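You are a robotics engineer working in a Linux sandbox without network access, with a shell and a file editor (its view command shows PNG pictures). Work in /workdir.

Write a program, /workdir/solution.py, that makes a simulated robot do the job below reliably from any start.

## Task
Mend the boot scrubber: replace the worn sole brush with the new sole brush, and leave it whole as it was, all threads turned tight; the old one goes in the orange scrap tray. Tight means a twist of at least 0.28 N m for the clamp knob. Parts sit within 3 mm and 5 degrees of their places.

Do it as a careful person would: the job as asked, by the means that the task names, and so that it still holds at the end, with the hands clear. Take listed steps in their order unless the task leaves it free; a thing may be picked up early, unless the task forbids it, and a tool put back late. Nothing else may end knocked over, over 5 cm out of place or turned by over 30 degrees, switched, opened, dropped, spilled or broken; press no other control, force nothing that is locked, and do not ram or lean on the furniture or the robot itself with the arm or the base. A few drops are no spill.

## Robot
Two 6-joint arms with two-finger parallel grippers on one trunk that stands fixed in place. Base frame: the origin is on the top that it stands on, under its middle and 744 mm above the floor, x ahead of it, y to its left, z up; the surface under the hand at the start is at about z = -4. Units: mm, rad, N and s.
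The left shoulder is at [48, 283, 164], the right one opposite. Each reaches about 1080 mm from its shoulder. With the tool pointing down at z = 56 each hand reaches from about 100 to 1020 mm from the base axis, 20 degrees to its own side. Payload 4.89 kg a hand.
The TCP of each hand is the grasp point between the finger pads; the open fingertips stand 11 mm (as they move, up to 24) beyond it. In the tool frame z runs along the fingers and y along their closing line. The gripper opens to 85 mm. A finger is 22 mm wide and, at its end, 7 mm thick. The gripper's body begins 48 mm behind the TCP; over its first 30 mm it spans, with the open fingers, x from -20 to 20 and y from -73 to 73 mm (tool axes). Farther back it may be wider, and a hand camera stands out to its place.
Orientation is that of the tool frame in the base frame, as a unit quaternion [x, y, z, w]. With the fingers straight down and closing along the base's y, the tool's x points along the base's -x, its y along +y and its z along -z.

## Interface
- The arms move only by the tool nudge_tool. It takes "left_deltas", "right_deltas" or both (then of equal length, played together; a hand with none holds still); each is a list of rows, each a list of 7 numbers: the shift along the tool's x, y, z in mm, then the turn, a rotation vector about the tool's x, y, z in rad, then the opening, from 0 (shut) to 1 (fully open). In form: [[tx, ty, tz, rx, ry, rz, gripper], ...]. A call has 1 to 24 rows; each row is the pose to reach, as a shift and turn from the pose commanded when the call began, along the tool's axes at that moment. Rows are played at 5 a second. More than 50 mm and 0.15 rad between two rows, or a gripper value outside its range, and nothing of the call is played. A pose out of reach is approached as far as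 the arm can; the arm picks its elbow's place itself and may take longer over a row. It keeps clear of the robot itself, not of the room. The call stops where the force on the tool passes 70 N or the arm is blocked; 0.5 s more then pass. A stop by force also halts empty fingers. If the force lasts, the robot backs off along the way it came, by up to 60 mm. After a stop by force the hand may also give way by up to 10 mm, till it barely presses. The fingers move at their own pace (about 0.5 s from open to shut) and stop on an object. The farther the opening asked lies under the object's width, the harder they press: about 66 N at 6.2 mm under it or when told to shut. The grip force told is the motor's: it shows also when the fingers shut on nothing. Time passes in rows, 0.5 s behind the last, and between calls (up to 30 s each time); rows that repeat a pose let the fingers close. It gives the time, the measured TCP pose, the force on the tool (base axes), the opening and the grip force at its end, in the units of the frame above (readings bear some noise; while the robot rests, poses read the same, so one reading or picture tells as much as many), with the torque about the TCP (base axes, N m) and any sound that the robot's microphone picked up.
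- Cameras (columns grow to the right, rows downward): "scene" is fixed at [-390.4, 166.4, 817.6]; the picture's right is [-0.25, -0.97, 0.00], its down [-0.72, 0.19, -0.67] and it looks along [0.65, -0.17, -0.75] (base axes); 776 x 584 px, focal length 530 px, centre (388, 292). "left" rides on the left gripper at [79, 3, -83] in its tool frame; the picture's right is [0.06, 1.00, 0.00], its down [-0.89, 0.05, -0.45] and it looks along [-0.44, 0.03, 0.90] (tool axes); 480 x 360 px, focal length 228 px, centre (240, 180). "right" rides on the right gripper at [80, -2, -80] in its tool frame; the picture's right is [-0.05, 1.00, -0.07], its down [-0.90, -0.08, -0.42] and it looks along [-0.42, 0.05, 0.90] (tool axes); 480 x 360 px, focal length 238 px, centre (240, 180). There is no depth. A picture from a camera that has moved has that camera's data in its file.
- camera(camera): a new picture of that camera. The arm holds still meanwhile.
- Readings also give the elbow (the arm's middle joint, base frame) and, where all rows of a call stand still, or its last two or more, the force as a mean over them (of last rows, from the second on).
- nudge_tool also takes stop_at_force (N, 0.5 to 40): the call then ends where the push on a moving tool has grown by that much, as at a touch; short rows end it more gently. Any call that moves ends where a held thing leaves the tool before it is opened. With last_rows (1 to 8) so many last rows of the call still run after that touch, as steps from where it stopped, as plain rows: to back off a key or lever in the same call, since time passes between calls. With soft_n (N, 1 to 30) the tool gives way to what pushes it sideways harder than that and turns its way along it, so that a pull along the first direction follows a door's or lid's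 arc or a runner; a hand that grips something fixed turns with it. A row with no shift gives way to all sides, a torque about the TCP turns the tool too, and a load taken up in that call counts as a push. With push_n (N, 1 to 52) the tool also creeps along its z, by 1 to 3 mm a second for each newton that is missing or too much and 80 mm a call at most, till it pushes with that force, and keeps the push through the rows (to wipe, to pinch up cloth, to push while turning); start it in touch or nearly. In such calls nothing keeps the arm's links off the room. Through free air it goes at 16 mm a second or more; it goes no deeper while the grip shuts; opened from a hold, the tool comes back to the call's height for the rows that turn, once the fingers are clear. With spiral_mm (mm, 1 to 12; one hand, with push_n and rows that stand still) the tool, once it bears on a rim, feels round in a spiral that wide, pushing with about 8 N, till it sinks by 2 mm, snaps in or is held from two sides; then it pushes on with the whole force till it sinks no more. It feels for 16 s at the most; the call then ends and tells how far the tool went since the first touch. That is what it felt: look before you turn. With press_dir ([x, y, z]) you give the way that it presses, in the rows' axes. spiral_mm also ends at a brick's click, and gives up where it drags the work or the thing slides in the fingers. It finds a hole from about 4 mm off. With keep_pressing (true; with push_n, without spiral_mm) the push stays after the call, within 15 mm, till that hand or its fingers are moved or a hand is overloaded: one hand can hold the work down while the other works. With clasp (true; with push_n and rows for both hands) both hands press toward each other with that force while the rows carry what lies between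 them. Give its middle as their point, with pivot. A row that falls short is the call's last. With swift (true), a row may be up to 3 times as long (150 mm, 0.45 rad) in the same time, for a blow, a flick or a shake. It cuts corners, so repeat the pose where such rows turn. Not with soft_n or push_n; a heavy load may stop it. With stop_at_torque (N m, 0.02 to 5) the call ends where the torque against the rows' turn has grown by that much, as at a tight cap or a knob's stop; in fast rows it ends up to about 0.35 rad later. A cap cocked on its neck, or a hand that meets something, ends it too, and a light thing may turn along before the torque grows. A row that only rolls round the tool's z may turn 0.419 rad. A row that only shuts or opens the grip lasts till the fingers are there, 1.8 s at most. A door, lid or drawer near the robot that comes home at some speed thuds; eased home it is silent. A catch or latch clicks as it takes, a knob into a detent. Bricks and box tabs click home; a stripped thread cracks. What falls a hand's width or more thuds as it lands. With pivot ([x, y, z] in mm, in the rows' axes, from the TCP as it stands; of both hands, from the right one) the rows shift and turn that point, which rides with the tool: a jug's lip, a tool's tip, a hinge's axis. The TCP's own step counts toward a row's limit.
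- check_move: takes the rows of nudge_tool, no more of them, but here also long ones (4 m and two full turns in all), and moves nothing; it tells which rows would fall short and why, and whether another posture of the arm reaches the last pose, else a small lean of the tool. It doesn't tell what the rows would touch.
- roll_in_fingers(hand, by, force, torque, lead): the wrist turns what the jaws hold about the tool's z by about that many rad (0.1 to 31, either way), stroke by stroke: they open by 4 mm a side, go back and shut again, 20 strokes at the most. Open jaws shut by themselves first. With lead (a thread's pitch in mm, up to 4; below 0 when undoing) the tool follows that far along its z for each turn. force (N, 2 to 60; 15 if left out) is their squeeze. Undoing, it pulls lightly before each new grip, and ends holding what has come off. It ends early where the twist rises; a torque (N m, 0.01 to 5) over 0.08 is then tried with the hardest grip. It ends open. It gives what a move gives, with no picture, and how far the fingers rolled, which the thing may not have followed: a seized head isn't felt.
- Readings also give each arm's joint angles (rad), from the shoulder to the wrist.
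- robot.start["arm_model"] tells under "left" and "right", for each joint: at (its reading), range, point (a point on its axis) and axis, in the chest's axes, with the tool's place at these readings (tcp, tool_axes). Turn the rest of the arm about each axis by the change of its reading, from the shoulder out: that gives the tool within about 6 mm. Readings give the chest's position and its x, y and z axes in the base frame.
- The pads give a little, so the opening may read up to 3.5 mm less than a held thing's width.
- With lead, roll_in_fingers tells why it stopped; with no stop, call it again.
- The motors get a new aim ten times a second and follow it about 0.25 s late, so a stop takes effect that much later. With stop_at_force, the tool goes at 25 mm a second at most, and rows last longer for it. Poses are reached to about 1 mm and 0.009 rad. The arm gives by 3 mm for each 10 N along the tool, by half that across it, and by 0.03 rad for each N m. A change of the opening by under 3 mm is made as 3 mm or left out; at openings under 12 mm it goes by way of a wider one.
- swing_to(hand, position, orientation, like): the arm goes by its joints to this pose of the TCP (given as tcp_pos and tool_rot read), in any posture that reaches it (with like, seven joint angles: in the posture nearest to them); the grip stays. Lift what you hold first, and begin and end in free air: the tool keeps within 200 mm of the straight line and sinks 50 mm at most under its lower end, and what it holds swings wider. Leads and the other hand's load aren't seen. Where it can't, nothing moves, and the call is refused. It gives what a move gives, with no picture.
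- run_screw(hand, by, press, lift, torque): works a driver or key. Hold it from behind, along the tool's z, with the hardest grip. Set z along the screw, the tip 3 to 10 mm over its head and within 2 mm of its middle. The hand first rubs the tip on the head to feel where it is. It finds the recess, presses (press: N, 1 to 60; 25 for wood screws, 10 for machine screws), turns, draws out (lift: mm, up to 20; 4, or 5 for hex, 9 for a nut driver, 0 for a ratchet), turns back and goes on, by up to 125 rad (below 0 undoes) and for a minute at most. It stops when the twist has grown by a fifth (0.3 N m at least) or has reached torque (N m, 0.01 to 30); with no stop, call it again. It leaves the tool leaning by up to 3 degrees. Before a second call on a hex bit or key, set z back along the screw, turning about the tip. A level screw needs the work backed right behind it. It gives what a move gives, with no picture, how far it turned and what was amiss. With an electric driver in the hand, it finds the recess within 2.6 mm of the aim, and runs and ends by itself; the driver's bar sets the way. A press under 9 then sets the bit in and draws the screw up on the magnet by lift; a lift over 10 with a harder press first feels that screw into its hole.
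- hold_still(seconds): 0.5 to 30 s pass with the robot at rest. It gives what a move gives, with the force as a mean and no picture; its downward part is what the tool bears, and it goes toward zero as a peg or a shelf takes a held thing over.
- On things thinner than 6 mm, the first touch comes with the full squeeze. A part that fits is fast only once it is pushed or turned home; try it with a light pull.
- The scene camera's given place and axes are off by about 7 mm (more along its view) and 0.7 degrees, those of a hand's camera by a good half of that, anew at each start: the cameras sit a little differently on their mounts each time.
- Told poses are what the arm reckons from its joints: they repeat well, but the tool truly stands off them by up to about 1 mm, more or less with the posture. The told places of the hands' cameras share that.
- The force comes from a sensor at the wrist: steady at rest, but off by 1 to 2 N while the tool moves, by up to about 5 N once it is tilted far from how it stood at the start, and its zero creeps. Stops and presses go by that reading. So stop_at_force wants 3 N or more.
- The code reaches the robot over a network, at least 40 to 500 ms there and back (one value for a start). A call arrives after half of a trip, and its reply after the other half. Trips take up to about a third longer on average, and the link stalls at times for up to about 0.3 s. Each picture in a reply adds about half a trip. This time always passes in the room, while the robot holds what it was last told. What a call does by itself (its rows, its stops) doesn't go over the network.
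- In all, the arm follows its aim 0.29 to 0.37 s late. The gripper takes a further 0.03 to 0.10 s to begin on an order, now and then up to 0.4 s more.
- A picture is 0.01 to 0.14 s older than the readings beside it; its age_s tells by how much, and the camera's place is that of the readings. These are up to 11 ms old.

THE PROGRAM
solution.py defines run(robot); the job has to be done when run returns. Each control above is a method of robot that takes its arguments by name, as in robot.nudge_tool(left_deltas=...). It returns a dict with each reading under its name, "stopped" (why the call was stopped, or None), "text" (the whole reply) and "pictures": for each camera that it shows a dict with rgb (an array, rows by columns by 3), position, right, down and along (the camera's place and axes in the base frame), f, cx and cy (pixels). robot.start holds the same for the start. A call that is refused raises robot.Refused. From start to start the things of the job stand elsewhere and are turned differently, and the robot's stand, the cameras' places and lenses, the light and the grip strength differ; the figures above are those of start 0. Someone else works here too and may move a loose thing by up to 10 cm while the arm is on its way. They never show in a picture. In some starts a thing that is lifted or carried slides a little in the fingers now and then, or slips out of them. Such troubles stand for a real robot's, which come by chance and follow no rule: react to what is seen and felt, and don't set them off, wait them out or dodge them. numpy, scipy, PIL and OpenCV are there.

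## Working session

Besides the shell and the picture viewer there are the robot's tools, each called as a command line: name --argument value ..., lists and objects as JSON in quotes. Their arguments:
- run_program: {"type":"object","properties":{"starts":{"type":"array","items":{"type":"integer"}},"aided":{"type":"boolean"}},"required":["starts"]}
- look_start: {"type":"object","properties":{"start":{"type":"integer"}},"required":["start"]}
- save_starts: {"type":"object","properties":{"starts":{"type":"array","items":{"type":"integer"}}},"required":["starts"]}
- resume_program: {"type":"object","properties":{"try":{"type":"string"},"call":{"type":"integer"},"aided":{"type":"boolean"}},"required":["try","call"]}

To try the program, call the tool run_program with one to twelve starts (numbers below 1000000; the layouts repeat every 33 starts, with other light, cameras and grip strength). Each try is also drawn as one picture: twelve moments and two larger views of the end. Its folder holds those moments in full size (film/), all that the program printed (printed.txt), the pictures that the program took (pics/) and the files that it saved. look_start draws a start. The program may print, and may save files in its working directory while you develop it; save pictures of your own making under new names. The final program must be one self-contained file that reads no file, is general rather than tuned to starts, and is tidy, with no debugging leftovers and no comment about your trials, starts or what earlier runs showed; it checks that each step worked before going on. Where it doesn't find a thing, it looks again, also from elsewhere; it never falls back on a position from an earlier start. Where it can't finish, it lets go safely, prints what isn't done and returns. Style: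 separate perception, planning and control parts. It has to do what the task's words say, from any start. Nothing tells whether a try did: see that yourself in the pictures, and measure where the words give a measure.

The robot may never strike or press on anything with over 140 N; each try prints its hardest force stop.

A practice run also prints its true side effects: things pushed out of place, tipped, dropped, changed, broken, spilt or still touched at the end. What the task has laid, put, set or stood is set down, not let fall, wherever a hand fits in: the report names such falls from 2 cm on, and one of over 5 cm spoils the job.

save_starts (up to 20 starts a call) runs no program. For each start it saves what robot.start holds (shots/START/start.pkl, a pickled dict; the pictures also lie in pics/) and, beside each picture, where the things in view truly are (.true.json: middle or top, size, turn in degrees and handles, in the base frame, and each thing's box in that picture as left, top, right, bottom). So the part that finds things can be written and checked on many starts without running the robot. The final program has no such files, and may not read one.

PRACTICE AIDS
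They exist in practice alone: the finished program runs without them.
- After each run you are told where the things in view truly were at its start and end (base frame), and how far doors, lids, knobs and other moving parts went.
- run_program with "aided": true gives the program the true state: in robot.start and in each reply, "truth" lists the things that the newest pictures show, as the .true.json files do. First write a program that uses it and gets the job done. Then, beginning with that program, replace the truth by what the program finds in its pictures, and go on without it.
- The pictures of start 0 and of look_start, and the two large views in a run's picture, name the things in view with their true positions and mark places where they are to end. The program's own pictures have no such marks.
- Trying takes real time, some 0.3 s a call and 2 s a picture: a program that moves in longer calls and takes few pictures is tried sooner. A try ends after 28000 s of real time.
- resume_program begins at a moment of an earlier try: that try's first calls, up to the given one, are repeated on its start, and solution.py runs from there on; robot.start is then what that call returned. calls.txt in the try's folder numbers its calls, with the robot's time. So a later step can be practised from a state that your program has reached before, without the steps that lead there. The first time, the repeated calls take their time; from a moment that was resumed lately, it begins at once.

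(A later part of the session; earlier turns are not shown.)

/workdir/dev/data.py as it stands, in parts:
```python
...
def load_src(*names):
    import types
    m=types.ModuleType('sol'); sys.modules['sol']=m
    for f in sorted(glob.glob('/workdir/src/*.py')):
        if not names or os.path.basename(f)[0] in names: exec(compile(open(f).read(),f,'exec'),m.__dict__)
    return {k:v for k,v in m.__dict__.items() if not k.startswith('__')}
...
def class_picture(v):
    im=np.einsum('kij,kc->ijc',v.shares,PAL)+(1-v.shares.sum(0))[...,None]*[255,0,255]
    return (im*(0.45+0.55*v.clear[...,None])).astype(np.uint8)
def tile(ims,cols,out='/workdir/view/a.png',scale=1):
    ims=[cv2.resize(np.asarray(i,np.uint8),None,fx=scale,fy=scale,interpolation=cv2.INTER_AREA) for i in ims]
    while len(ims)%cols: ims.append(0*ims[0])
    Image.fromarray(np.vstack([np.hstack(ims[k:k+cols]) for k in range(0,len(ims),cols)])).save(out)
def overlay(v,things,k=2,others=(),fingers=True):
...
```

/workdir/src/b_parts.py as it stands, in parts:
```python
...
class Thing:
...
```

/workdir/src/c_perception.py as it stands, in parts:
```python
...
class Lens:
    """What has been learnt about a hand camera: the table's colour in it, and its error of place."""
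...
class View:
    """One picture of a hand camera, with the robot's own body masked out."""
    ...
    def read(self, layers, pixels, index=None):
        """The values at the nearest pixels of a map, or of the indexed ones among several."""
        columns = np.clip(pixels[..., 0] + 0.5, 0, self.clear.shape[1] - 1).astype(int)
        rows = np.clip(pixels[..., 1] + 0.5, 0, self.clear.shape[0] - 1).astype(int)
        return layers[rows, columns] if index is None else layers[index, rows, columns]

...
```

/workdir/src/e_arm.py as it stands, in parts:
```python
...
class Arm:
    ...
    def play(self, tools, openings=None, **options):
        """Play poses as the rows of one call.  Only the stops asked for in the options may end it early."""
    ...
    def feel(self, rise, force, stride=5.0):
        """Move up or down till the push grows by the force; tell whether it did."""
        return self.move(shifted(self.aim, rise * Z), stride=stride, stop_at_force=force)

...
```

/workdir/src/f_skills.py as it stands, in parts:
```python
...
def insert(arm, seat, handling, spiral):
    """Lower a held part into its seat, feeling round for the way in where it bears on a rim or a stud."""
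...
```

```bash
cd /workdir && cat src/e_arm.py src/f_skills.py src/g_job.py dev/debug.py dev/build.py
```

```text
# =============================================================================
# Control
# =============================================================================

class Link:
    """The robot together with its newest readings."""

    def __init__(self, robot):
        self.robot, self.readings = robot, dict(robot.start)

    def call(self, control, **arguments):
        try:
            reply = getattr(self.robot, control)(**arguments)
        except self.robot.Refused as refusal:
            raise Trouble(f"the robot refused a move ({refusal})") from refusal
        self.readings.update(reply)
        return reply


class Arm:
    """One arm: where it was last told to be, what it holds, and its plain moves."""
    ROWS, STRIDE, TWIST, ROLL = 21, 46.0, 0.14, 0.41

    def __init__(self, link, side):
        self.link, self.side, self.lens = link, side, Lens()
        self.kinematics = Kinematics(link.readings["arm_model"][side], np.array(link.readings["chest position"]))
        self.aim, self.opening = self.tool, min(self.width, FULL_OPENING)
        self.load = None

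    def reading(self, name):
        return np.array(self.link.readings[f"{self.side}_{name}"], float)

    @property
    def tool(self):
        return pose(self.reading("tcp_pos"), Rotation.from_quat(self.reading("tool_rot")).as_matrix())

    @property
    def width(self):
        return float(self.reading("width"))

    def spheres(self, tools, opening, load=None):
        """The spheres of the arm, hand and load at each tool pose, and which poses are in reach."""
        carried = hand_spheres(opening)
        if load is not None:
            carried = np.concatenate([carried, np.pad(load.hull_points(), ((0, 0), (0, 1)), constant_values=1)])
        postures, reached = self.kinematics.solve(tools)
        return self.kinematics.spheres(postures, carried), reached

    def body(self):
        return self.spheres(self.tool, self.width, self.load)[0][0]

    def play(self, tools, openings=None, **options):
        """Play poses as the rows of one call.  Only the stops asked for in the options may end it early."""
        openings = np.broadcast_to(self.opening if openings is None else openings, len(tools))
        rows = [np.concatenate([*step_between(self.aim, tool), [np.clip(opening / FULL_OPENING, 0, 1)]]).tolist()
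                for tool, opening in zip(tools, openings)]
        reply = self.link.call("nudge_tool", **{f"{self.side}_deltas": rows}, **options)
        stopped, short = reply["stopped"], "out of reach" in reply["text"]
        self.opening = float(openings[-1])
        self.aim = self.tool if stopped or short or "push_n" in options else tools[-1]
        if self.load is not None and "left the tool" in (stopped or ""):
            raise Trouble(f"the {self.load.kind} slipped out of the fingers")
        if short or stopped and not options:
            raise Trouble(f"the {self.side} arm did not get where it was sent ({stopped or 'out of reach'})")
        return reply

    def follow(self, tools, opening=None, **options):
        """Play any number of poses; tell whether a stop ended them."""
        return any(self.play(tools[first:first + self.ROWS], opening, **options)["stopped"]
                   for first in range(0, len(tools), self.ROWS))

    def travel(self, legs, opening=None):
        """Follow finely spaced legs of a route in rows that are as long as allowed."""
        tools = [self.aim]
        for leg in legs:
            for tool, following in zip(leg, leg[1:] + [None]):
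                ahead = (np.inf, np.inf) if following is None else gap_between(tools[-1], following)
                if (ahead[0] > self.STRIDE or ahead[1] > self.TWIST) and np.dot(gap_between(tools[-1], tool), (1, 100)) > 0.1:
                    tools += straight_line(tools[-1], tool, self.STRIDE, self.TWIST)
        self.follow(tools[1:], opening)

    def move(self, goal, opening=None, stride=30.0, **options):
        return self.follow(straight_line(self.aim, goal, stride, self.TWIST), opening, **options)

    def settle(self, goal, opening=None):
        """Move through free air till the measured pose is the goal."""
        for _ in range(3):
            self.aim = self.tool
            self.move(goal, opening)
            distance, angle = gap_between(self.tool, goal)
            if distance < 0.6 and angle < 0.006:
                break

    def feel(self, rise, force, stride=5.0):
        """Move up or down till the push grows by the force; tell whether it did."""
        return self.move(shifted(self.aim, rise * Z), stride=stride, stop_at_force=force)

    def set_opening(self, opening):
        self.play([self.aim] * 2, opening)

    def steady_force(self):
        return np.array(self.play([self.aim] * 2)[f"{self.side}_mean force"])

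    def rolled(self, angle, rise=0.0, stride=ROLL):
        """Poses that roll the tool anticlockwise, as seen from above, while it rises."""
        count = int(np.ceil(abs(angle) / stride))
        return [self.aim @ flat_pose(0, 0, -rise * k / count, -angle * k / count) for k in range(1, count + 1)]


def move_together(link, arms, goals):
    """Take both open hands in straight lines to their goals."""
    steps = [np.concatenate(step_between(arm.tool, goal)) for arm, goal in zip(arms, goals)]
    count = max(len(straight_line(arm.tool, goal, Arm.STRIDE, Arm.TWIST)) for arm, goal in zip(arms, goals))
    reply = link.call("nudge_tool", **{f"{arm.side}_deltas": [(step * k / count).tolist() + [1.0] for k in range(1, count + 1)]
                                       for arm, step in zip(arms, steps)})
    for arm in arms:
        arm.aim, arm.opening = arm.tool, FULL_OPENING
    if reply["stopped"]:
        raise Trouble(f"the arms were stopped ({reply['stopped']})")


LEAD = 1.25 / (2 * np.pi)
THREAD_TURNS = 8
TIGHT = 0.48


def squeeze(arm, grip):
    """Shut the fingers and check that they hold what was meant."""
    arm.set_opening(0.0)
    if not max(grip.width - 5, 0.8) < arm.width < grip.width + 4:
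        arm.set_opening(grip.opening)
        raise Trouble("the fingers did not close on the part")


def lower_onto(arm, height, force, slack):
    """Lower the tool to a height, slowly at the end and at most by the slack beyond; tell whether it met something."""
    above = arm.aim[2, 3] - height
    if above > 10 and arm.feel(8 - above, force + 2):
        return True
    return arm.feel(height - slack - arm.aim[2, 3], force, stride=2.0)


def insert(arm, seat, handling, spiral):
    """Lower a held part into its seat, feeling round for the way in where it bears on a rim or a stud."""
    for _ in range(3):
        lower_onto(arm, seat[2, 3], handling.weight + 5, 8)
        if arm.tool[2, 3] < seat[2, 3] + 5:
            return
        down = (arm.aim[:3, :3].T @ -Z).tolist()
        arm.play([arm.aim] * 2, push_n=handling.weight + 7, spiral_mm=spiral, press_dir=down)
        if arm.tool[2, 3] < seat[2, 3] + 5:
            return
        if arm.tool[2, 3] > seat[2, 3] + handling.depth - 3:
            break
    raise Trouble(f"the {arm.load.kind} did not go into its place")


class KnobTurner:
    """Turns a knob on its stud in strokes, and keeps the hand centred on it by the force that it feels."""

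    def __init__(self, arm, grip, yaws, free_force):
        self.arm, self.grip, self.yaws, self.free_force = arm, grip, yaws, free_force
        self.light = grip.width - 4.5

    @property
    def yaw(self):
        return np.mean(self.yaws) + wrapped(yaw_of(self.arm.aim) + np.pi - np.mean(self.yaws))

    def regrip(self, yaw, opening):
        """Let go, roll to the yaw, take hold again and give way to any side force."""
        arm = self.arm
        back = [arm.aim] + arm.rolled(yaw - self.yaw)
        reply = arm.play(back + back[-1:] * 4, [self.grip.opening - 4] * (len(back) + 1) + [opening] * 3)
        if abs(arm.width - self.grip.width) > 6:
            raise Trouble("the knob is not between the fingers")
        push = (reply[f"{arm.side}_mean force"] - self.free_force) * (1, 1, 0)
        if np.linalg.norm(push) > 2.5:
            arm.play([shifted(arm.aim, np.clip(0.12 * push, -1.5, 1.5))])

    def holds_fast(self):
        """Whether the thread holds the knob against a light pull."""
        arm, rest = self.arm, self.arm.aim
        pull = self.free_force[2] - arm.play([shifted(rest, 3 * Z)] * 3)[f"{arm.side}_mean force"][2]
        fast = pull > 4 or arm.feel(3, 4, stride=1.5)
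        arm.play([rest])
        return fast

    def undo(self):
        arm, (low, high) = self.arm, self.yaws
        turned = 0.0
        while turned < 2 * THREAD_TURNS * 2 * np.pi:
            stubborn = turned == 0 or turned > THREAD_TURNS * 2 * np.pi
            angle = high - low if turned else min(high - low, 1.0)
            self.regrip(low, 0.0 if stubborn else self.light)
            arm.play(arm.rolled(angle, LEAD * angle, 0.2 if stubborn else Arm.ROLL))
            turned += angle
            if turned > 5 * np.pi and not self.holds_fast():
                return
        raise Trouble("a knob does not come off its stud")

    def run_down(self):
        """Turn the knob clockwise till it begins to bite."""
        arm, (low, high) = self.arm, self.yaws
        turned = 0.0
        while turned < THREAD_TURNS * 2 * np.pi:
            if self.yaw - low < 0.3:
                self.regrip(high, self.light)
            start = self.yaw
            stopped = arm.play(arm.rolled(low - start, LEAD * (low - start), 0.3), stop_at_torque=0.12)["stopped"]
            turned += max(start - self.yaw, 0.3)
            if stopped and self.tighten():
                return
        raise Trouble("a knob does not come tight")

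    def twist(self):
        return np.median([self.link_torque() for _ in range(3)])

    def link_torque(self):
        self.arm.play([self.arm.aim])
        return self.arm.reading("torque")[2]

    def tighten(self):
        """Turn on in small steps; tell whether the knob came tight."""
        arm, (low, high) = self.arm, self.yaws
        self.regrip(high, self.grip.width - 6)
        for _ in range(14):
            if self.yaw - low < 0.1:
                self.regrip(high, self.grip.width - 6)
            arm.play(arm.rolled(-0.08))
            if arm.reading("torque")[2] > TIGHT and self.twist() > TIGHT - 0.04:
                return True
        return False


class Mender:
    """Does the job: takes the scrubber apart, swaps the sole brush and builds it up again."""
    SURVEY = (((330, 170, 390), 0.0), ((250, 230, 410), 0.45))

    def __init__(self, robot):
        self.link = Link(robot)
        self.arms = [Arm(self.link, side) for side in SIDES]
        self.scene = self.planner = None

    # Looking

    def look(self, arm):
        picture = self.link.call("camera", camera=arm.side)["pictures"][arm.side]
        body = np.concatenate([other.body()[:Kinematics.FOREARM if other is arm else None] for other in self.arms])
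        return View(picture, arm.lens, arm.tool, arm.width, body + (0, 0, 0, 11))

    def look_at(self, target, distance, arms=None, **options):
        """Take a free hand to where it sees the target, and a picture from there; None if there is no such place."""
        arms = [arm for arm in arms or self.arms if arm.load is None]
        for arm, tool, sight in self.planner.viewpoints(arms, target, distance, **options)[:4]:
            if self.go(arm, tool, FULL_OPENING, sight):
                return self.look(arm)
        return None

    def survey(self):
        """Find the table and the things on it, and calibrate both hand cameras on the scrubber."""
        move_together(self.link, self.arms, [shifted(arm.tool, max(400 - arm.tool[2, 3], 0) * Z) for arm in self.arms])
        views = []
        for position, pitch in self.SURVEY:
            move_together(self.link, self.arms, [pose(np.multiply(position, (1, arm.kinematics.sign, 1)), pointing_down(0, pitch))
                                                 for arm in self.arms])
            views += [self.look(arm) for arm in self.arms]
        scene = self.scene = Scene(views)
        self.planner = Planner(scene, self.arms)
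        tray, brush = Thing("tray", np.eye(4)), Thing("new brush", np.eye(4))
        scene.discover(views, tray, size=0.05)
        for arm, yaws in itertools.product(self.arms, ((1.2, 1.6, 2.0), (-1.2, -1.6, -2.0))):
            views += filter(None, [self.look_at(scene.base.middle, 240, [arm], yaws=yaws)])
        scene.track_assembly(views[2:], calibrate=True)
        brush.scale = scene.base.scale
        for thing in (tray, brush):
            self.find(thing, views)
        return tray, brush

    def find(self, thing, views):
        """Find a thing in these views, or else look closer at likely and at hidden places."""
        scene, views, visited = self.scene, list(views), []
        for _ in range(10):
            if views and scene.discover(views, thing):
                return
            spots = [*(scene.hints(views, thing) if views else ()), *scene.hiding_places(views)]
            spots = [spot for spot in spots if all(np.linalg.norm(spot - other) > 60 for other in visited)]
            if not spots:
                break
            visited.append(spots[0])
            views += filter(None, [self.look_at(spots[0], 330)])
        raise Trouble(f"the {thing.kind} is nowhere to be seen")

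    # Moving parts

    def go(self, arm, goal, opening, reserved):
        """Take a hand to the goal, with the other arm out of its way; tell whether there was a way."""
        journey = self.planner.journey(arm, goal, arm.width if arm.load else opening, reserved)
        if journey is not None:
            self.planner.rival(arm).travel(journey[0])
            arm.travel(journey[1], opening)
        return journey is not None

    def hover(self, arm, tool, height, opening):
        """Take a hand to this height above a pose."""
        above = shifted(tool, height * Z)
        reserved = np.concatenate([*arm.spheres([tool, above], FULL_OPENING, arm.load)[0], [(*tool[:3, 3] + 90 * Z, 100)]])
        if not self.go(arm, above, opening, reserved):
            raise Trouble(f"there is no free way for the {arm.side} arm")

    def take(self, part, arm, grip):
        """Grip a part and lift it clear; a knob on its stud is unscrewed first."""
        scene, planner, handling = self.scene, self.planner, HANDLING[part.kind]
        tool, mounted = part.frame @ grip.tool, part in scene.assembly
        wide = planner.clearance(arm, [shifted(tool, handling.hover * Z)], FULL_OPENING).min() > 5
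        self.hover(arm, tool, handling.hover, FULL_OPENING if wide else grip.opening)
        if not scene.track([self.look(arm)], part):
            raise Trouble(f"the {part.kind} is not where it was")
        part.frame = min(part.alike(), key=lambda frame: gap_between(frame @ grip.tool, tool)[1])
        goal = pose((part.frame @ grip.tool)[:3, 3], tool[:3, :3]) if part.kind == "knob" else part.frame @ grip.tool
        if np.dot(gap_between(goal, tool), (1, 80)) > 12:
            raise Trouble(f"the {part.kind} has been moved")
        clear = part.points(1e3)[:, 2].max() + 8 + fingertip_reach(grip.opening) - goal[2, 3]
        arm.settle(shifted(goal, clear * Z), grip.opening)
        free_force = arm.reading("force")
        if arm.feel(-clear, 7):
            raise Trouble(f"the fingers met something on their way to the {part.kind}")
        if mounted and part.kind == "knob":
            KnobTurner(arm, grip, self.turning_range(arm, part, grip), free_force).undo()
        squeeze(arm, grip)
        scene.remove(part)
        arm.load = part.at(inverse(grip.tool))
        lifted = shifted(arm.aim, handling.hover * Z)
        if mounted and arm.feel(handling.depth * part.scale + 4, handling.weight + 25):
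            raise Trouble(f"the {part.kind} sticks")
        arm.move(lifted)

    def turning_range(self, arm, knob, grip):
        low, high = self.planner.roll_range(arm, arm.aim[:3, 3], grip.opening)
        if high - low < 0.5:
            raise Trouble("there is no room to turn the knob")
        return low, high

    def put(self, part, arm, grip, places, host):
        """Bring the held part to one of its places and let go of it there."""
        scene, handling = self.scene, HANDLING[part.kind]
        mounting = host is scene.base
        touching = scene.assembly if mounting else [host]
        for _ in range(3):
            held = replace(grip, tool=inverse(arm.load.frame))
            target = self.planner.delivery(arm, part, held, places(), touching)
            if target is None:
                raise Trouble(f"the {part.kind} cannot be put down with this grip")
            self.hover(arm, target @ held.tool, handling.hover, 0.0)
            view, carried = self.look(arm), arm.load.at(arm.tool @ arm.load.frame)
            if arm.width < max(grip.width - 6, 0.8):
                raise Trouble(f"the {part.kind} slipped out of the fingers")
            if scene.track_held(view, carried):
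                arm.load = part.at(inverse(arm.tool) @ carried.frame)
            if host is None:
                break
            before = host.frame
            if mounting:
                scene.track_assembly([view], [carried])
            else:
                scene.track([view], host, [carried])
            target = host.frame @ inverse(before) @ target
            if np.dot(gap_between(before, host.frame), (1, 100)) < 10:
                break
        tool = target @ inverse(arm.load.frame)
        arm.settle(shifted(tool, (handling.depth * part.scale + 8 if mounting else 45) * Z))
        free_force = arm.reading("force")
        if mounting:
            insert(arm, tool, handling, 6)
        elif not lower_onto(arm, tool[2, 3], handling.weight + 3, 10) or arm.tool[2, 3] > tool[2, 3] + 8:
            raise Trouble(f"the {part.kind} found no proper footing")
        scene.add(part, target)
        arm.load = None
        if mounting:
            scene.assembly.append(part)
            if part.kind == "knob":
                KnobTurner(arm, grip, self.turning_range(arm, part, grip), free_force).run_down()
        arm.set_opening(grip.opening - 4)
        arm.move(shifted(arm.aim, handling.hover * Z))
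        if not scene.track([self.look(arm)], part):
            raise Trouble(f"the {part.kind} is not where it was put")

    def bring(self, part, places, host=None):
        """Move a part to one of its places, on the host or else on the table; try again after trouble."""
        scene = self.scene
        for attempt in range(2):
            try:
                plan = self.planner.transfer(part, places(), scene.assembly if host is scene.base else [host])
                if plan is None:
                    raise Trouble(f"no hand can move the {part.kind}")
                self.take(part, plan.arm, plan.grip)
                self.put(part, plan.arm, plan.grip, places, host)
                return
            except Trouble as trouble:
                print(f"Trouble: {trouble}.")
                if "moved" not in str(trouble):
                    raise
        raise Trouble(f"the {part.kind} could not be moved")

    def park(self, part):
        origin = part.frame[:3, 3]
        self.bring(part, lambda: self.planner.parking(part, origin))

    def scrap(self, part, tray):
        self.bring(part, lambda: [tray.frame @ flat_pose(0, y, 4, yaw) for y in (0, -12, 12) for yaw in (-np.pi / 2, np.pi / 2)], tray)

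    def mount(self, part):
        lift = 7 * (part.kind == "knob")
        self.bring(part, lambda: part.at(shifted(self.scene.seat_of(part), lift * Z)).alike(), self.scene.base)

    def mend(self):
        tray, new = self.survey()
        worn, *cover = self.scene.assembly[1:]
        new.seat = worn.seat
        for part in reversed(cover):
            self.park(part)
        self.scrap(worn, tray)
        for part in (new, *cover):
            self.mount(part)


def run(robot):
    try:
        Mender(robot).mend()
    except Trouble as trouble:
        print(f"Not done: {trouble}.")


# ---- development aids (appended by dev/build.py only) ----
import pickle as _pk, time as _tm, traceback as _tb
np.set_printoptions(precision=1, suppress=True, linewidth=200)
_LOG = []; _VIEWS = []; _S = {'n': 0, 'truth': [], 't': 0}
_NAME = {'base':'scrubber base','new brush':'new sole brush','worn brush':'worn sole brush','frame':'scraper frame','side brush':'side brush','knob':'clamp knob','tray':'scrap tray','leaflet':'scrubber leaflet'}
def _log(*a): _LOG.append(f"[{_S['n']} {_S['t']:.0f}s] " + ' '.join(str(x) for x in a))
_print = print
def print(*a): _log('PRINT', *a); _print(f"[{_S['n']}]", *a)
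def _err(t):
    c = [x for x in _S['truth'] if x['name'] == _NAME.get(t.kind) and 'centre' in x]
    if not c: return f"{t.kind} at {t.middle} yaw {np.degrees(yaw_of(t.frame)):.1f} tilt {np.degrees(tilt_of(t.frame)):.1f}"
    x = min(c, key=lambda x: np.linalg.norm(x['centre'] - t.middle))
    return f"{t.kind} err {t.middle - x['centre']} yaw {np.degrees(wrapped(yaw_of(t.frame) - np.radians(x['yaw']), 2*np.pi/SYMMETRY.get(t.kind,1))):.1f} tilt {np.degrees(tilt_of(t.frame)):.1f}/{x.get('tilt')} true {x['centre']} {x['yaw']}"
def _wrap(cls, name, before=None, after=None):
    f = getattr(cls, name)
    def g(self, *a, **k):
        if before: before(self, *a, **k)
        t = _tm.process_time(); r = f(self, *a, **k); _S['dt'] = _tm.process_time() - t
        if after: after(self, r, *a, **k)
        return r
    setattr(cls, name, g)
def _called(self, r, control, **k):
    _S['n'] += 1; _S['t'] = r.get('t', _S['t'])
    if control == 'camera':
        _S['truth'] = r.get('truth') or []; return
    for side in SIDES:
        if side + '_deltas' in k and control != 'check_move':
            rows = k[side + '_deltas']; o = {a: b for a, b in k.items() if 'deltas' not in a and a != 'press_dir'}
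            extra = [l[:150] for l in r['text'].split('\n') if 'out of reach' in l or 'first touch' in l or 'ound' in l or 'heard' in l]
            _log('  .', side[0], len(rows), np.array(rows[-1][:3]), f"rz {rows[-1][5]:.2f} g {rows[-1][6]*85:.0f}", o or '', '->', r[side+'_tcp_pos'], 'F', r.get(side+'_mean force', r[side+'_force']), 'T', r[side+'_torque'], 'w', r[side+'_width'], r[side+'_grip_force'], (r['stopped'] or '')[:45], *extra)
_wrap(Link, 'call', after=_called)
_vi = View.__init__
def _view(self, picture, lens, tool, opening, body):
    _vi(self, picture, lens, tool, opening, body); self.n = _S['n']; _S['last'] = dict(n=_S['n'], picture={k: v for k, v in picture.items() if k != 'rgb'}, tool=tool, opening=opening, body=np.float32(body), error=lens.error.copy(), colour=lens.table_colour.copy(), truth=_S['truth'])
View.__init__ = _view
def _looked(self, v, arm):
    d = _S['last']; d['side'] = arm.side; d['load'] = arm.load and (arm.load.kind, arm.load.frame, arm.load.scale)
    d['things'] = [(t.kind, t.frame, t.scale, t in self.scene.assembly) for t in self.scene.things] if self.scene else []
    d['tools'] = [a.tool for a in self.arms]
    _VIEWS.append(d); _log('look', arm.side)
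_wrap(Mender, 'look', after=_looked)
_wrap(Scene, 'track', after=lambda s, r, v, t, *a, **k: _log('track', r, _err(t), 'sup %.2f %.0f' % support(v, t, s.besides(t))))
_wrap(Scene, 'discover', after=lambda s, r, v, t, *a, **k: _log('discover', r, _err(t), 'sup %.2f %.0f' % support(v, t, s.besides(t)), '%.1fs' % _S['dt']))
_wrap(Scene, 'track_assembly', after=lambda s, r, v, *a, **k: _log(' assembly', _err(s.base), 'len %.1f' % (290 * s.base.scale), 'sup %.2f %.0f' % support(v, s.base, s.besides(s.base))))
def _held0(s, v, t): _S['held'] = t.frame.copy(); _S['held0'] = _err(t)
_wrap(Scene, 'track_held', before=_held0, after=lambda s, r, v, t: _log('held', r, _err(t), '| moved', *(x * y for x, y in zip(step_between(v.tool, t.frame @ inverse(_S['held']) @ v.tool), (1, 57.3))), 'sup %.2f %.0f' % support([v], t, s.things), '| before', _S['held0'].split('true')[0]))
_wrap(Planner, 'transfer', after=lambda s, r, p, *a, **k: _log('PLAN', p.kind, r and (r.arm.side, r.grip.tool[:3, 3], 'cost %.0f' % r.grip.cost, 'to', r.target[:3, 3]), '%.1fs' % _S['dt']))
_wrap(Planner, 'journey', after=lambda s, r, arm, goal, *a, **k: _log(' journey', arm.side, goal[:3, 3], r and [[len(l) for l in x] for x in r], '%.1fs' % _S['dt']))
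_run = run
def run(robot):
    try: _run(robot)
    except Exception: _print(_tb.format_exc()[-900:])
    finally:
        open('log.txt', 'w').write('\n'.join(_LOG) + '\n'); _pk.dump(_VIEWS, open('views.pkl', 'wb'))
"""python3 dev/build.py [final] [extra files]: join src/*.py into solution.py (with the logging unless 'final')."""
import glob, sys
text=''.join(open(f).read() for f in sorted(glob.glob('/workdir/src/*.py')))
if 'final' not in sys.argv: text+=open('/workdir/dev/debug.py').read()+''.join(open(f).read() for f in sys.argv[1:])
compile(text,'solution.py','exec'); open('/workdir/solution.py','w').write(text); print(text.count('\n'),'lines')
```

```bash
cd /workdir && python3 - <<'E'
import re
p='src/f_skills.py'; s=open(p).read()
s=s.replace("""        fast = pull > 4 or arm.feel(3, 4, stride=1.5)
        arm.play([rest])
        return fast
""","""        fast = pull > 4 or arm.feel(3, 4, stride=1.5)
        if fast:
            arm.play([rest])
        return fast
""")
open(p,'w').write(s)
E
python3 dev/build.py
```

```text
1563 lines
```

run_program --starts '[1,2,5,6]' --aided true

```text
start 1: the program ran to its end; ended at 176 s after 71 calls; force stops 0; side effects: none; picture: runs/021_start1/film.png
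truly, at the start (base frame, mm): scrubber base middle [283.0, -62.0, 63.0], turned -105.0 degrees; new sole brush middle [320.0, -336.0, 17.0], turned -8.0 degrees; scraper frame middle [283.0, -62.0, 42.0], turned -105.0 degrees; side brush middle [306.0, 27.0, 69.0], turned -105.0 degrees; side brush middle [260.0, -150.0, 69.0], turned 75.0 degrees; clamp knob middle [311.0, 45.0, 125.0], turned 71.0 degrees; clamp knob middle [255.0, -169.0, 125.0], turned 100.0 degrees; worn sole brush middle [283.0, -62.0, 30.0], turned -105.0 degrees; orange scrap tray top [468.0, 198.0, 0.0], turned -92.0 degrees; scrubber leaflet middle [617.0, -165.0, 135.0], turned -94.0 degrees; scrap tray middle [468.0, 198.0, 13.0], turned -92.0 degrees
truly, at the end (base frame, mm): scrubber base middle [283.0, -62.0, 63.0], turned -105.0 degrees; new sole brush middle [320.0, -336.0, 17.0], turned -8.0 degrees; scraper frame middle [283.0, -62.0, 42.0], turned -105.0 degrees; side brush middle [306.0, 27.0, 69.0], turned -105.0 degrees; side brush middle [260.0, -150.0, 69.0], turned 75.0 degrees; clamp knob middle [311.0, 45.0, 125.0], turned 71.0 degrees; clamp knob middle [70.0, -153.0, 9.0], turned -6.0 degrees; worn sole brush middle [283.0, -62.0, 30.0], turned -105.0 degrees; orange scrap tray top [468.0, 198.0, 0.0], turned -92.0 degrees; scrap tray middle [468.0, 198.0, 13.0], turned -92.0 degrees; scrubber leaflet middle [617.0, -165.0, 135.0], turned -94.0 degrees
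[71] Trouble: the knob is not where it was.
[71] Not done: the knob is not where it was.

start 2: the program ran to its end; ended at 206 s after 89 calls; force stops 0; side effects: none; picture: runs/021_start2/film.png
truly, at the start (base frame, mm): scrubber base middle [252.0, -19.0, 58.0], turned -79.0 degrees; new sole brush middle [362.0, -215.0, 17.0], turned -161.0 degrees; scraper frame middle [252.0, -19.0, 39.0], turned -79.0 degrees; side brush middle [237.0, 61.0, 64.0], turned -79.0 degrees; side brush middle [268.0, -99.0, 64.0], turned 101.0 degrees; clamp knob middle [233.0, 78.0, 113.0], turned -79.0 degrees; clamp knob middle [271.0, -116.0, 113.0], turned -79.0 degrees; worn sole brush middle [252.0, -19.0, 29.0], turned -79.0 degrees; scrubber leaflet middle [528.0, -5.0, 139.0], turned -73.0 degrees
truly, at the end (base frame, mm): scrubber base middle [252.0, -19.0, 58.0], turned -79.0 degrees; new sole brush middle [362.0, -215.0, 17.0], turned -161.0 degrees; scraper frame middle [252.0, -19.0, 39.0], turned -79.0 degrees; side brush middle [237.0, 61.0, 64.0], turned -79.0 degrees; side brush middle [267.0, -99.0, 64.0], turned 101.0 degrees; clamp knob middle [233.0, 78.0, 113.0], turned -79.0 degrees; clamp knob middle [101.0, -124.0, 10.0], turned 135.0 degrees; worn sole brush middle [252.0, -19.0, 29.0], turned -79.0 degrees; orange scrap tray top [272.0, 246.0, 3.0], turned -72.0 degrees; scrap tray middle [272.0, 246.0, 17.0], turned -72.0 degrees; scrubber leaflet middle [528.0, -5.0, 139.0], turned -73.0 degrees
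[89] Trouble: the knob is not where it was.
[89] Not done: the knob is not where it was.

start 5: the program ran to its end; ended at 431 s after 212 calls; force stops 0; side effects: bs worn is still touched; picture: runs/021_start5/film.png
truly, at the start (base frame, mm): scrubber base middle [277.0, -145.0, 58.0], turned -90.0 degrees; new sole brush middle [231.0, -397.0, 14.0], turned -105.0 degrees; scraper frame middle [277.0, -145.0, 38.0], turned -90.0 degrees; side brush middle [277.0, -58.0, 64.0], turned -90.0 degrees; side brush middle [277.0, -233.0, 64.0], turned 90.0 degrees; clamp knob middle [277.0, -39.0, 116.0], turned 28.0 degrees; clamp knob middle [276.0, -251.0, 117.0], turned -116.0 degrees; worn sole brush middle [277.0, -145.0, 26.0], turned -90.0 degrees; orange scrap tray top [269.0, 191.0, -2.0], turned -97.0 degrees; scrubber leaflet middle [610.0, -199.0, 117.0], turned -89.0 degrees
truly, at the end (base frame, mm): scrubber base middle [277.0, -145.0, 58.0], turned -90.0 degrees; new sole brush middle [231.0, -397.0, 14.0], turned -105.0 degrees; scraper frame middle [399.0, 400.0, 11.0], turned 0.0 degrees; side brush middle [522.0, 125.0, 34.0], turned -90.0 degrees; side brush middle [372.0, -523.0, 34.0], turned 90.0 degrees; clamp knob middle [99.0, -127.0, 6.0], turned 100.0 degrees; clamp knob middle [400.0, -375.0, 6.0], turned 107.0 degrees; worn sole brush middle [277.0, -145.0, 126.0], turned -90.0 degrees; scrubber leaflet middle [610.0, -199.0, 117.0], turned -89.0 degrees
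[212] Trouble: there is no free way for the right arm.
[212] Not done: there is no free way for the right arm.

start 6: the program ran to its end; ended at 488 s after 186 calls; force stops 0; side effects: bs frame is still touched; picture: runs/021_start6/film.png
truly, at the start (base frame, mm): scrubber base middle [259.0, -138.0, 63.0], turned -120.0 degrees; new sole brush middle [256.0, -428.0, 18.0], turned 120.0 degrees; scraper frame middle [259.0, -138.0, 42.0], turned -120.0 degrees; side brush middle [303.0, -62.0, 68.0], turned -120.0 degrees; side brush middle [216.0, -215.0, 68.0], turned 60.0 degrees; clamp knob middle [312.0, -46.0, 123.0], turned 25.0 degrees; clamp knob middle [207.0, -230.0, 121.0], turned -120.0 degrees; worn sole brush middle [259.0, -138.0, 30.0], turned -120.0 degrees; orange scrap tray top [274.0, 140.0, 2.0], turned -87.0 degrees; scrubber leaflet middle [586.0, -139.0, 124.0], turned -93.0 degrees
truly, at the end (base frame, mm): scrubber base middle [259.0, -138.0, 63.0], turned -120.0 degrees; new sole brush middle [256.0, -428.0, 18.0], turned 120.0 degrees; scraper frame middle [259.0, -138.0, 177.0], turned -120.0 degrees; side brush middle [524.0, 200.0, 39.0], turned -90.0 degrees; side brush middle [401.0, -402.0, 39.0], turned 30.0 degrees; clamp knob middle [399.0, -250.0, 10.0], turned 79.0 degrees; clamp knob middle [47.0, -149.0, 10.0], turned 53.0 degrees; worn sole brush middle [259.0, -138.0, 30.0], turned -120.0 degrees; orange scrap tray top [274.0, 140.0, 2.0], turned -87.0 degrees; scrap tray middle [274.0, 140.0, 16.0], turned -87.0 degrees; scrubber leaflet middle [586.0, -139.0, 124.0], turned -93.0 degrees
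[186] Trouble: there is no free way for the right arm.
[186] Not done: there is no free way for the right arm.
```

```bash
cd /workdir && cat > dev/lg.sh <<'E'
#!/bin/bash
# lg.sh RUN_start [from [to]] : no range = only non-motion lines
f=/workdir/runs/$1/log.txt
if [ -z "$2" ]; then grep -v '\]   \. \| look \| journey' $f | sed 's/ true \[[^]]*\] [-0-9.]*//; s/tilt 0.0\/0 //' | cut -c1-200
else awk -v a=$2 -v b=${3:-99999} '{n=substr($1,2)+0; if(n>=a&&n<=b)print}' $f | sed 's/ true \[[^]]*\] [-0-9.]*//; s/tilt 0.0\/0 //; s/, / /g; s/stop_at_//' | cut -c1-230; fi
E
chmod +x dev/lg.sh; dev/lg.sh 021_start5; echo; dev/lg.sh 021_start1 | tail -8;  dev/lg.sh 021_start2 | tail -6; ls -la --time-style=full-iso runs/021_start*/log.txt
```

```text
[7 6s] discover True leaflet at [ 604.7 -194.4  117.3] yaw -89.3 tilt 0.0 sup 0.94 212 1.7s
[7 6s] discover True scrubber at [ 277.4 -142.3   62.1] yaw -90.1 tilt 0.0 sup 0.73 768 5.0s
[7 6s] discover True tray err [2.  4.9 2. ] yaw -0.9 sup 0.79 189 1.9s
[17 40s]  assembly base err [0.2 0.5 0.6] yaw -0.2 len 290.1 sup 0.61 277
[17 40s] discover True tray at [270.8 195.7  12.8] yaw 82.4 tilt 0.0 sup 0.83 226 4.0s
[17 40s] discover True new brush err [ 0.3  0.6 -0.2] yaw -0.3 sup 0.97 163 1.8s
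[17 40s] PLAN knob ('right', array([ 0. ,  0. , 28.4]), 'cost 0', 'to', array([ 400. , -375. ,   -5.1])) 0.0s
[19 54s]  assembly base err [ 0.4 -0.3  0.7] yaw -0.3 len 290.1 sup 1.00 120
[19 54s] track True knob err [1.  0.5 1.4] yaw -0.3 sup 0.68 52
[71 170s] held False knob err [0.3 0.2 1.3] yaw 12.8 tilt 1.5/0 | moved [-1.3 -0.1 -0. ] [-0.   1.7  0. ] sup 0.41 40 | before knob err [-0.5  0.3  1.3] yaw 12.9 tilt 0.4/0 
[79 180s] track True knob err [ 0.5 -0.1  0.8] yaw 0.0 sup 0.84 53
[79 180s] PLAN knob ('right', array([ 0. ,  0. , 28.4]), 'cost 0', 'to', array([ 100. , -125. ,   -5.1])) 0.0s
[81 184s]  assembly base err [1.1 1.  0.7] yaw -0.1 len 290.1 sup 0.79 24
[81 184s] track True knob err [1.3 0.2 0.6] yaw 0.0 sup 0.79 52
[140 312s] held True knob err [ 2.   2.5 -1.4] yaw -9.1 tilt 2.1/0 | moved [-3.4 -0.1  0.6] [ 0.1  2.2 -0.1] sup 0.82 44 | before knob err [ 0.5  0.2 -0.8] yaw -9.3 tilt 0.3/0 
[147 321s] track True knob err [0.9 0.8 0.8] yaw -0.1 sup 0.88 53
[147 321s] PLAN side brush ('right', array([ 0. ,  0. , 88.6]), 'cost 0', 'to', array([ 375. , -542.5,   -5.1])) 0.0s
[149 324s]  assembly base err [ 0.4 -0.4  0.7] yaw -0.2 len 290.1 sup 0.99 128
[149 324s] track True side brush err [ 2.4 -0.2  0.4] yaw 0.0 sup 0.94 81
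[158 340s] held True side brush err [ 2.3 -0.9 -1. ] yaw 0.1 tilt 0.5/0 | moved [-0.5 -0.   6. ] [0.1 0.2 0.3] sup 0.89 110 | before side brush err [ 1.9 -0.8  5.1] yaw 0.3 tilt 0.4/0 
[166 351s] track True side brush err [ 2.4 -0.9  0.8] yaw 0.2 sup 0.90 94
[166 351s] PLAN side brush ('right', array([ 0. ,  0. , 88.6]), 'cost 0', 'to', array([525. , 142.5,  -5.1])) 0.0s
[168 356s]  assembly base err [-0.1  0.3  1.1] yaw -0.3 len 290.1 sup 0.95 144
[168 356s] track True side brush err [1.1 1.  0.6] yaw -0.5 sup 0.93 80
[177 371s] held True side brush err [ 3.3  0.2 -0.8] yaw 0.4 tilt 0.2/0 | moved [-1.9 -0.7  1.4] [-0.5  0.5 -0.3] sup 0.89 110 | before side brush err [1.7 0.5 0.7] yaw 0.1 tilt 0.5/0 
[184 382s] track True side brush err [2.6 0.5 0.8] yaw -0.5 sup 0.91 96
[184 382s] PLAN frame ('right', array([  0. , -68.5,  32.8]), 'cost 0', 'to', array([400. , 400. ,  -5.1])) 0.1s
[186 386s]  assembly base err [0.5 2.6 1.4] yaw -0.3 len 290.1 sup 0.86 77
[186 386s] track True frame err [-0.1  0.2  2.1] yaw -0.2 sup 0.84 154
[197 407s] held True frame err [ 0.7 -0.1  5. ] yaw 0.3 tilt 0.2/0 | moved [ 0.6 -0.1 -1.8] [-0.   0.  -0.3] sup 0.74 156 | before frame err [ 0.4 -0.1  3.3] yaw -0.0 tilt 0.2/0 
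[205 417s] track True frame err [0.5 0.4 1.5] yaw -0.0 sup 0.90 189
[205 417s] PLAN worn brush ('right', array([-5.1,  0. , 25. ]), 'cost 0', 'to', array([270.8, 195.7,  -1.3])) 0.1s
[207 422s]  assembly base err [ 0.8 -1.1  0.7] yaw -0.4 len 290.1 sup 0.72 201
[207 422s] track True worn brush err [ 0.4 -1.1 -1. ] yaw -0.5 tilt 0.1/0 sup 0.85 118
[212 431s] PRINT Trouble: there is no free way for the right arm.
[212 431s] PRINT Not done: there is no free way for the right arm.

[19 56s] track True knob err [0.5 0.7 1.2] yaw 0.4 sup 0.68 53
[62 162s] held True knob err [ 5.2  2.6 -2.9] yaw -23.2 tilt 2.8/1 | moved [-4.6 -0.3  4.2] [ 0.  -2.7  0. ] sup 0.71 33 | before knob err [0.4 0.1 1.3] yaw -23.2 tilt 0.1/1 
[69 172s] track True knob err [1.4 0.1 0.6] yaw -1.4 sup 0.99 52
[69 172s] PLAN knob ('left', array([ 0. ,  0. , 28.5]), 'cost 0', 'to', array([250. , 200. ,  -2.9])) 0.0s
[71 176s]  assembly base err [ 0.3 -0.1  0.6] yaw 0.3 len 303.4 sup 1.00 78
[71 176s] track False knob err [ 0.3 -0.6  1.1] yaw 0.9 sup 0.60 56
[71 176s] PRINT Trouble: the knob is not where it was.
[71 176s] PRINT Not done: the knob is not where it was.
[87 202s] track True knob err [0.8 0.3 1. ] yaw 0.8 sup 0.98 52
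[87 202s] PLAN knob ('left', array([ 0. ,  0. , 28.3]), 'cost 0', 'to', array([ 75. , 150. ,  -0.2])) 0.0s
[89 205s]  assembly base err [ 0.4 -0.1  1.3] yaw -0.2 len 270.6 sup 0.96 60
[89 205s] track False knob err [ 1.2 -0.7  1.4] yaw -0.8 sup 0.57 46
[89 205s] PRINT Trouble: the knob is not where it was.
[89 205s] PRINT Not done: the knob is not where it was.
-rw-r--r-- 1 agent agent 10552 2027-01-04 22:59:17.257874274 +0000 runs/021_start1/log.txt
-rw-r--r-- 1 agent agent 12916 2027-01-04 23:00:08.786732353 +0000 runs/021_start2/log.txt
-rw-r--r-- 1 agent agent 31531 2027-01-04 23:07:00.904255608 +0000 runs/021_start5/log.txt
-rw-r--r-- 1 agent agent 27360 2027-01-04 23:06:37.215010770 +0000 runs/021_start6/log.txt
```

```bash
cd /workdir && cat dev/data.py; ls runs/021_start5/pics | head -5; dev/lg.sh 021_start6 | tail -22
```

```text
"""Loading of saved pictures and truth for offline work."""
import pickle, json, glob, os, re, sys
import numpy as np, cv2
from PIL import Image
def load_src(*names):
    import types
    m=types.ModuleType('sol'); sys.modules['sol']=m
    for f in sorted(glob.glob('/workdir/src/*.py')):
        if not names or os.path.basename(f)[0] in names: exec(compile(open(f).read(),f,'exec'),m.__dict__)
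    return {k:v for k,v in m.__dict__.items() if not k.startswith('__')}
def start_of(i): return pickle.load(open(f'/workdir/shots/{i}/start.pkl','rb'))
def truth_of(i):
    out={}
    for c in ('scene','left','right'):
        for t in json.load(open(f'/workdir/shots/{i}/pics/000_{c}.true.json'))['things']:
            if 'centre' in t: out[(t['name'],tuple(t['centre']))]=t
    return list(out.values())
def picture(f):
    d=json.load(open(f[:-4]+'.json')); d['rgb']=np.array(Image.open(f).convert('RGB')); return d
def cam_pose(p):
    from scipy.spatial.transform import Rotation
    T=np.eye(4); T[:3,:3]=Rotation.from_matrix(np.column_stack([p['right'],p['down'],p['along']])).as_matrix(); T[:3,3]=p['position']; return T
def tool_pose(r,k):
    from scipy.spatial.transform import Rotation
    T=np.eye(4); T[:3,:3]=Rotation.from_quat(r[k+'_tool_rot']).as_matrix(); T[:3,3]=r[k+'_tcp_pos']; return T
def tool_of_picture(i,k,p):
    s=start_of(i); mount=np.linalg.inv(tool_pose(s,k))@cam_pose(s['pictures'][k]); return cam_pose(p)@np.linalg.inv(mount)
KIND={'scrubber base':'base','new sole brush':'new brush','worn sole brush':'worn brush','scraper frame':'frame','side brush':'side brush','clamp knob':'knob','scrap tray':'tray'}
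def true_things(truth,s=None):
    import sol
    s=s or next(t['size'][0]/290 for t in truth if t['name']=='scrubber base')
    out=[]
    for t in truth:
        if t['name'] in KIND:
            k=KIND[t['name']]; F=sol.flat_pose(*t['centre'][:2],t['centre'][2]-t['size'][2]/2,np.radians(t['yaw']))
            if k=='side brush': F=F@sol.pose((-18*s,0,0))
            out.append(sol.Thing(k,F,t['size'][1]/232 if k=='tray' else s))
    return out
def views_of(d,opening=85,only=None):
    """Views of a run's pictures (no start pictures)."""
    import sol
    i=int(d.split('start')[1]); st=start_of(i); out=[]
    K={k:sol.Kinematics(st['arm_model'][k],np.array(st['chest position'])) for k in sol.SIDES}
    lens={k:sol.Lens() for k in sol.SIDES}
    fs=[f for f in sorted(glob.glob(d+'/pics/*t.png')) if '000_' not in f]
    sides=[f.split('_')[-1][:-4] for f in fs]; pics=[picture(f) for f in fs]
    tools=[tool_of_picture(i,k,p) for k,p in zip(sides,pics)]
    order=range(len(fs)) if only is None else only
    for n in order:
        k,T=sides[n],tools[n]; body=[]
        for m in ([n,n^1] if '017_' in d else [n]):
            hs=sol.hand_spheres(opening)
            if m==n: hs=hs[:0]
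            hs[:,:3]=sol.apply(tools[m],hs[:,:3]); kk=K[sides[m]]
            body+=[hs+[0,0,0,3],kk.spheres(kk.solve(tools[m])[0],np.zeros((0,4)))[0][:-4]+[0,0,0,10]]
        v=sol.View(pics[n],lens[k],T,opening,np.concatenate(body)); v.side=k; v.file=fs[n]; out.append(v)
    return out
PAL=np.array([(200,190,170),(255,255,255),(120,170,255),(110,110,160),(0,0,0),(110,80,50),(0,160,60),(255,120,0),(220,0,0),(240,220,40)],float)
def class_picture(v):
    im=np.einsum('kij,kc->ijc',v.shares,PAL)+(1-v.shares.sum(0))[...,None]*[255,0,255]
    return (im*(0.45+0.55*v.clear[...,None])).astype(np.uint8)
def tile(ims,cols,out='/workdir/view/a.png',scale=1):
    ims=[cv2.resize(np.asarray(i,np.uint8),None,fx=scale,fy=scale,interpolation=cv2.INTER_AREA) for i in ims]
    while len(ims)%cols: ims.append(0*ims[0])
    Image.fromarray(np.vstack([np.hstack(ims[k:k+cols]) for k in range(0,len(ims),cols)])).save(out)
def overlay(v,things,k=2,others=(),fingers=True):
    import sol
    im=cv2.resize((v.image*(0.7+0.3*v.clear[...,None])).astype(np.uint8),None,fx=k,fy=k,interpolation=cv2.INTER_CUBIC)
    for t in list(things)+[sol.Thing('fingers',v.tool)]*(fingers and v.opening>84):
        o=sol.Outline(v,t,[x for x in list(things)+list(others) if x is not t])
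        if not len(o.points): continue
        off,w=o.measure(3); px=v.project(o.points)
        for p,n,d,ww in zip(px,o.normals,off,w):
            if np.abs(p).max()>2000: continue
            a=tuple(np.round((p+0.5)*k-0.5).astype(int)); b=tuple(np.round((p+n*d+0.5)*k-0.5).astype(int))
            if ww>0.3: cv2.line(im,a,b,(0,255,255),1)
            cv2.circle(im,a,1,(255,0,255) if ww>0.3 else (0,80,255),-1)
    return im
000_left.json
000_left.png
000_right.json
000_right.png
000_scene.json
[77 227s] held True knob err [ 2.9 -1.7 -1.3] yaw 7.0 tilt 1.1/0 | moved [-3.9 -0.2  3.6] [-0.2  1.   0.3] sup 0.95 49 | before knob err [-0.1  0.2  2.3] yaw 7.3 tilt 0.2/0 
[83 238s] track True knob err [0.9 0.  1.4] yaw 0.6 sup 0.95 52
[83 238s] PLAN knob ('right', array([ 0. ,  0. , 28.4]), 'cost 0', 'to', array([ 400. , -250. ,   -0.6])) 0.0s
[85 242s]  assembly base err [ 1.2 -0.1  0.3] yaw 0.9 len 291.2 sup 0.66 28
[85 242s] track True knob err [-0.1  0.3  0.8] yaw 0.5 sup 0.82 53
[130 367s] held True knob err [ 0.4 -0.1  3. ] yaw 11.2 tilt 3.5/0 | moved [ 0.2 -0.2 -1.7] [ 0.2 -3.4  0.1] sup 0.71 38 | before knob err [-0.4 -0.3  1.2] yaw 11.3 tilt 0.2/0 
[138 380s] track True knob err [1.1 0.4 1.4] yaw -0.3 sup 0.88 53
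[138 380s] PLAN side brush ('right', array([ 0. ,  0. , 88.8]), 'cost 0', 'to', array([ 384.8, -408.8,   -0.6])) 0.0s
[140 386s]  assembly base err [ 0.  -0.4  0.3] yaw 0.2 len 291.2 sup 0.93 75
[140 386s] track True side brush err [-0.8 -0.2  0.9] yaw 0.2 sup 0.94 75
[149 406s] held True side brush err [-1.3  0.9  0.5] yaw 0.3 tilt 0.5/0 | moved [-1.   0.3  0.4] [ 0.6  0.4 -0.4] sup 0.91 110 | before side brush err [-1.1  0.1  0.7] yaw -0.1 tilt 0.2/0 
[157 421s] track True side brush err [-0.1  0.8  0.5] yaw 0.2 sup 0.92 91
[157 421s] PLAN side brush ('right', array([ 0. ,  0. , 88.8]), 'cost 0', 'to', array([525. , 217.6,  -0.6])) 0.0s
[160 430s]  assembly base err [-0.6  0.5  0.7] yaw 0.2 len 291.2 sup 0.93 79
[160 430s] track True side brush err [0.4 0.6 1.1] yaw 0.4 sup 0.94 76
[169 450s] held True side brush err [1.6 0.1 0. ] yaw -0.2 tilt 0.5/0 | moved [-2.3 -0.2  1.3] [ 0.4  0.5 -0.1] sup 0.69 111 | before side brush err [-0.3  0.6  1.2] yaw -0.3 tilt 0.2/0 
[176 464s] track True side brush err [ 0.8 -0.1  0.6] yaw -0.3 sup 0.92 91
[176 464s] PLAN frame ('right', array([  0. , -68.8,  32.8]), 'cost 0', 'to', array([325. , 325. ,  -0.6])) 0.1s
[178 469s]  assembly base err [-0.1  0.1  1.3] yaw 0.3 len 291.2 sup 0.87 90
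[178 469s] track True frame err [-1.9 -1.9  3. ] yaw 0.3 sup 0.87 227
[186 487s] PRINT Trouble: there is no free way for the right arm.
[186 487s] PRINT Not done: there is no free way for the right arm.
```

```bash
cd /workdir && cat >> dev/data.py <<'E'
class Shot: pass
def shots_of(run,which=None):
    """Views of a logged run, each with the scene's things as they were believed before it."""
    import sol
    d=f'/workdir/runs/{run}'; out=[]
    recs=pickle.load(open(d+'/views.pkl','rb')); fs=[f for f in sorted(glob.glob(d+'/pics/*t.png')) if '000_' not in f]
    for r,f in zip(recs,fs):
        if which is not None and not (which(r) if callable(which) else r['n'] in which): continue
        s=Shot(); s.n=r['n']; s.run=run; s.rec=r
        last=[x for x in recs if x['side']==r['side']][-1]
        lens=sol.Lens(last['colour'].copy(),last['error'].copy())
        s.view=sol.View(dict(r['picture'],rgb=np.array(Image.open(f).convert('RGB'))),lens,r['tool'],r['opening'],r['body'])
        s.things=[sol.Thing(k,F,sc) for k,F,sc,_ in r['things']]; s.assembly=[t for t,x in zip(s.things,r['things']) if x[3]]
        s.load=r['load'] and sol.Thing(r['load'][0],r['tool']@r['load'][1],r['load'][2]); s.truth=r['truth']; out.append(s)
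    return out
E
cat > dev/t8.py <<'E'
import sys; sys.path.insert(0,'dev')
from data import *
globals().update(load_src())
ims=[]
for run,ns in (('021_start5',(71,140)),('021_start1',(62,71))):
    for s in shots_of(run,ns):
        t=[s.load] if s.load else s.assembly
        a=overlay(s.view,t,k=3,others=s.things); b=cv2.resize(class_picture(s.view),None,fx=3,fy=3,interpolation=cv2.INTER_NEAREST)
        y=600 if s.load else 400
        ims+=[a[y:y+480,480:960],b[y:y+480,480:960]]
tile(ims,4,scale=0.8)
E
python3 dev/t8.py
```

```text
Traceback (most recent call last):
  File "/workdir/dev/t8.py", line 8, in <module>
    a=overlay(s.view,t,k=3,others=s.things); b=cv2.resize(class_picture(s.view),None,fx=3,fy=3,interpolation=cv2.INTER_NEAREST)
                                                          ~~~~~~~~~~~~~^^^^^^^^
  File "/workdir/dev/data.py", line 60, in class_picture
    im=np.einsum('kij,kc->ijc',v.shares,PAL)+(1-v.shares.sum(0))[...,None]*[255,0,255]
       ~~~~~~~~~^^^^^^^^^^^^^^^^^^^^^^^^^^^^
ValueError: operands could not be broadcast together with remapped shapes [original->remapped]: (9,360,480)->(360,480,newaxis,9) (10,3)->(3,10) 
```

View /workdir/view/a.png

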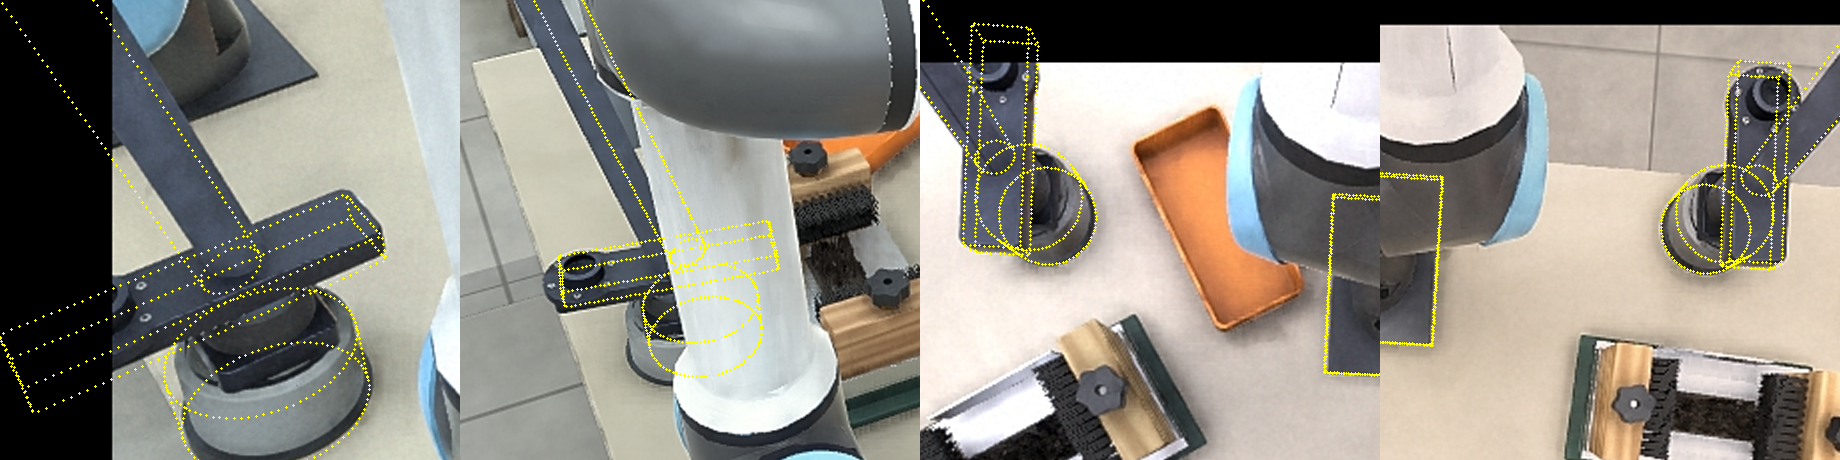

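```bash
cd /workdir && sed -i 's/(200,190,170),(255,255,255),/(200,190,170),/' dev/data.py && python3 dev/t8.py
```

```text
(no output)
```

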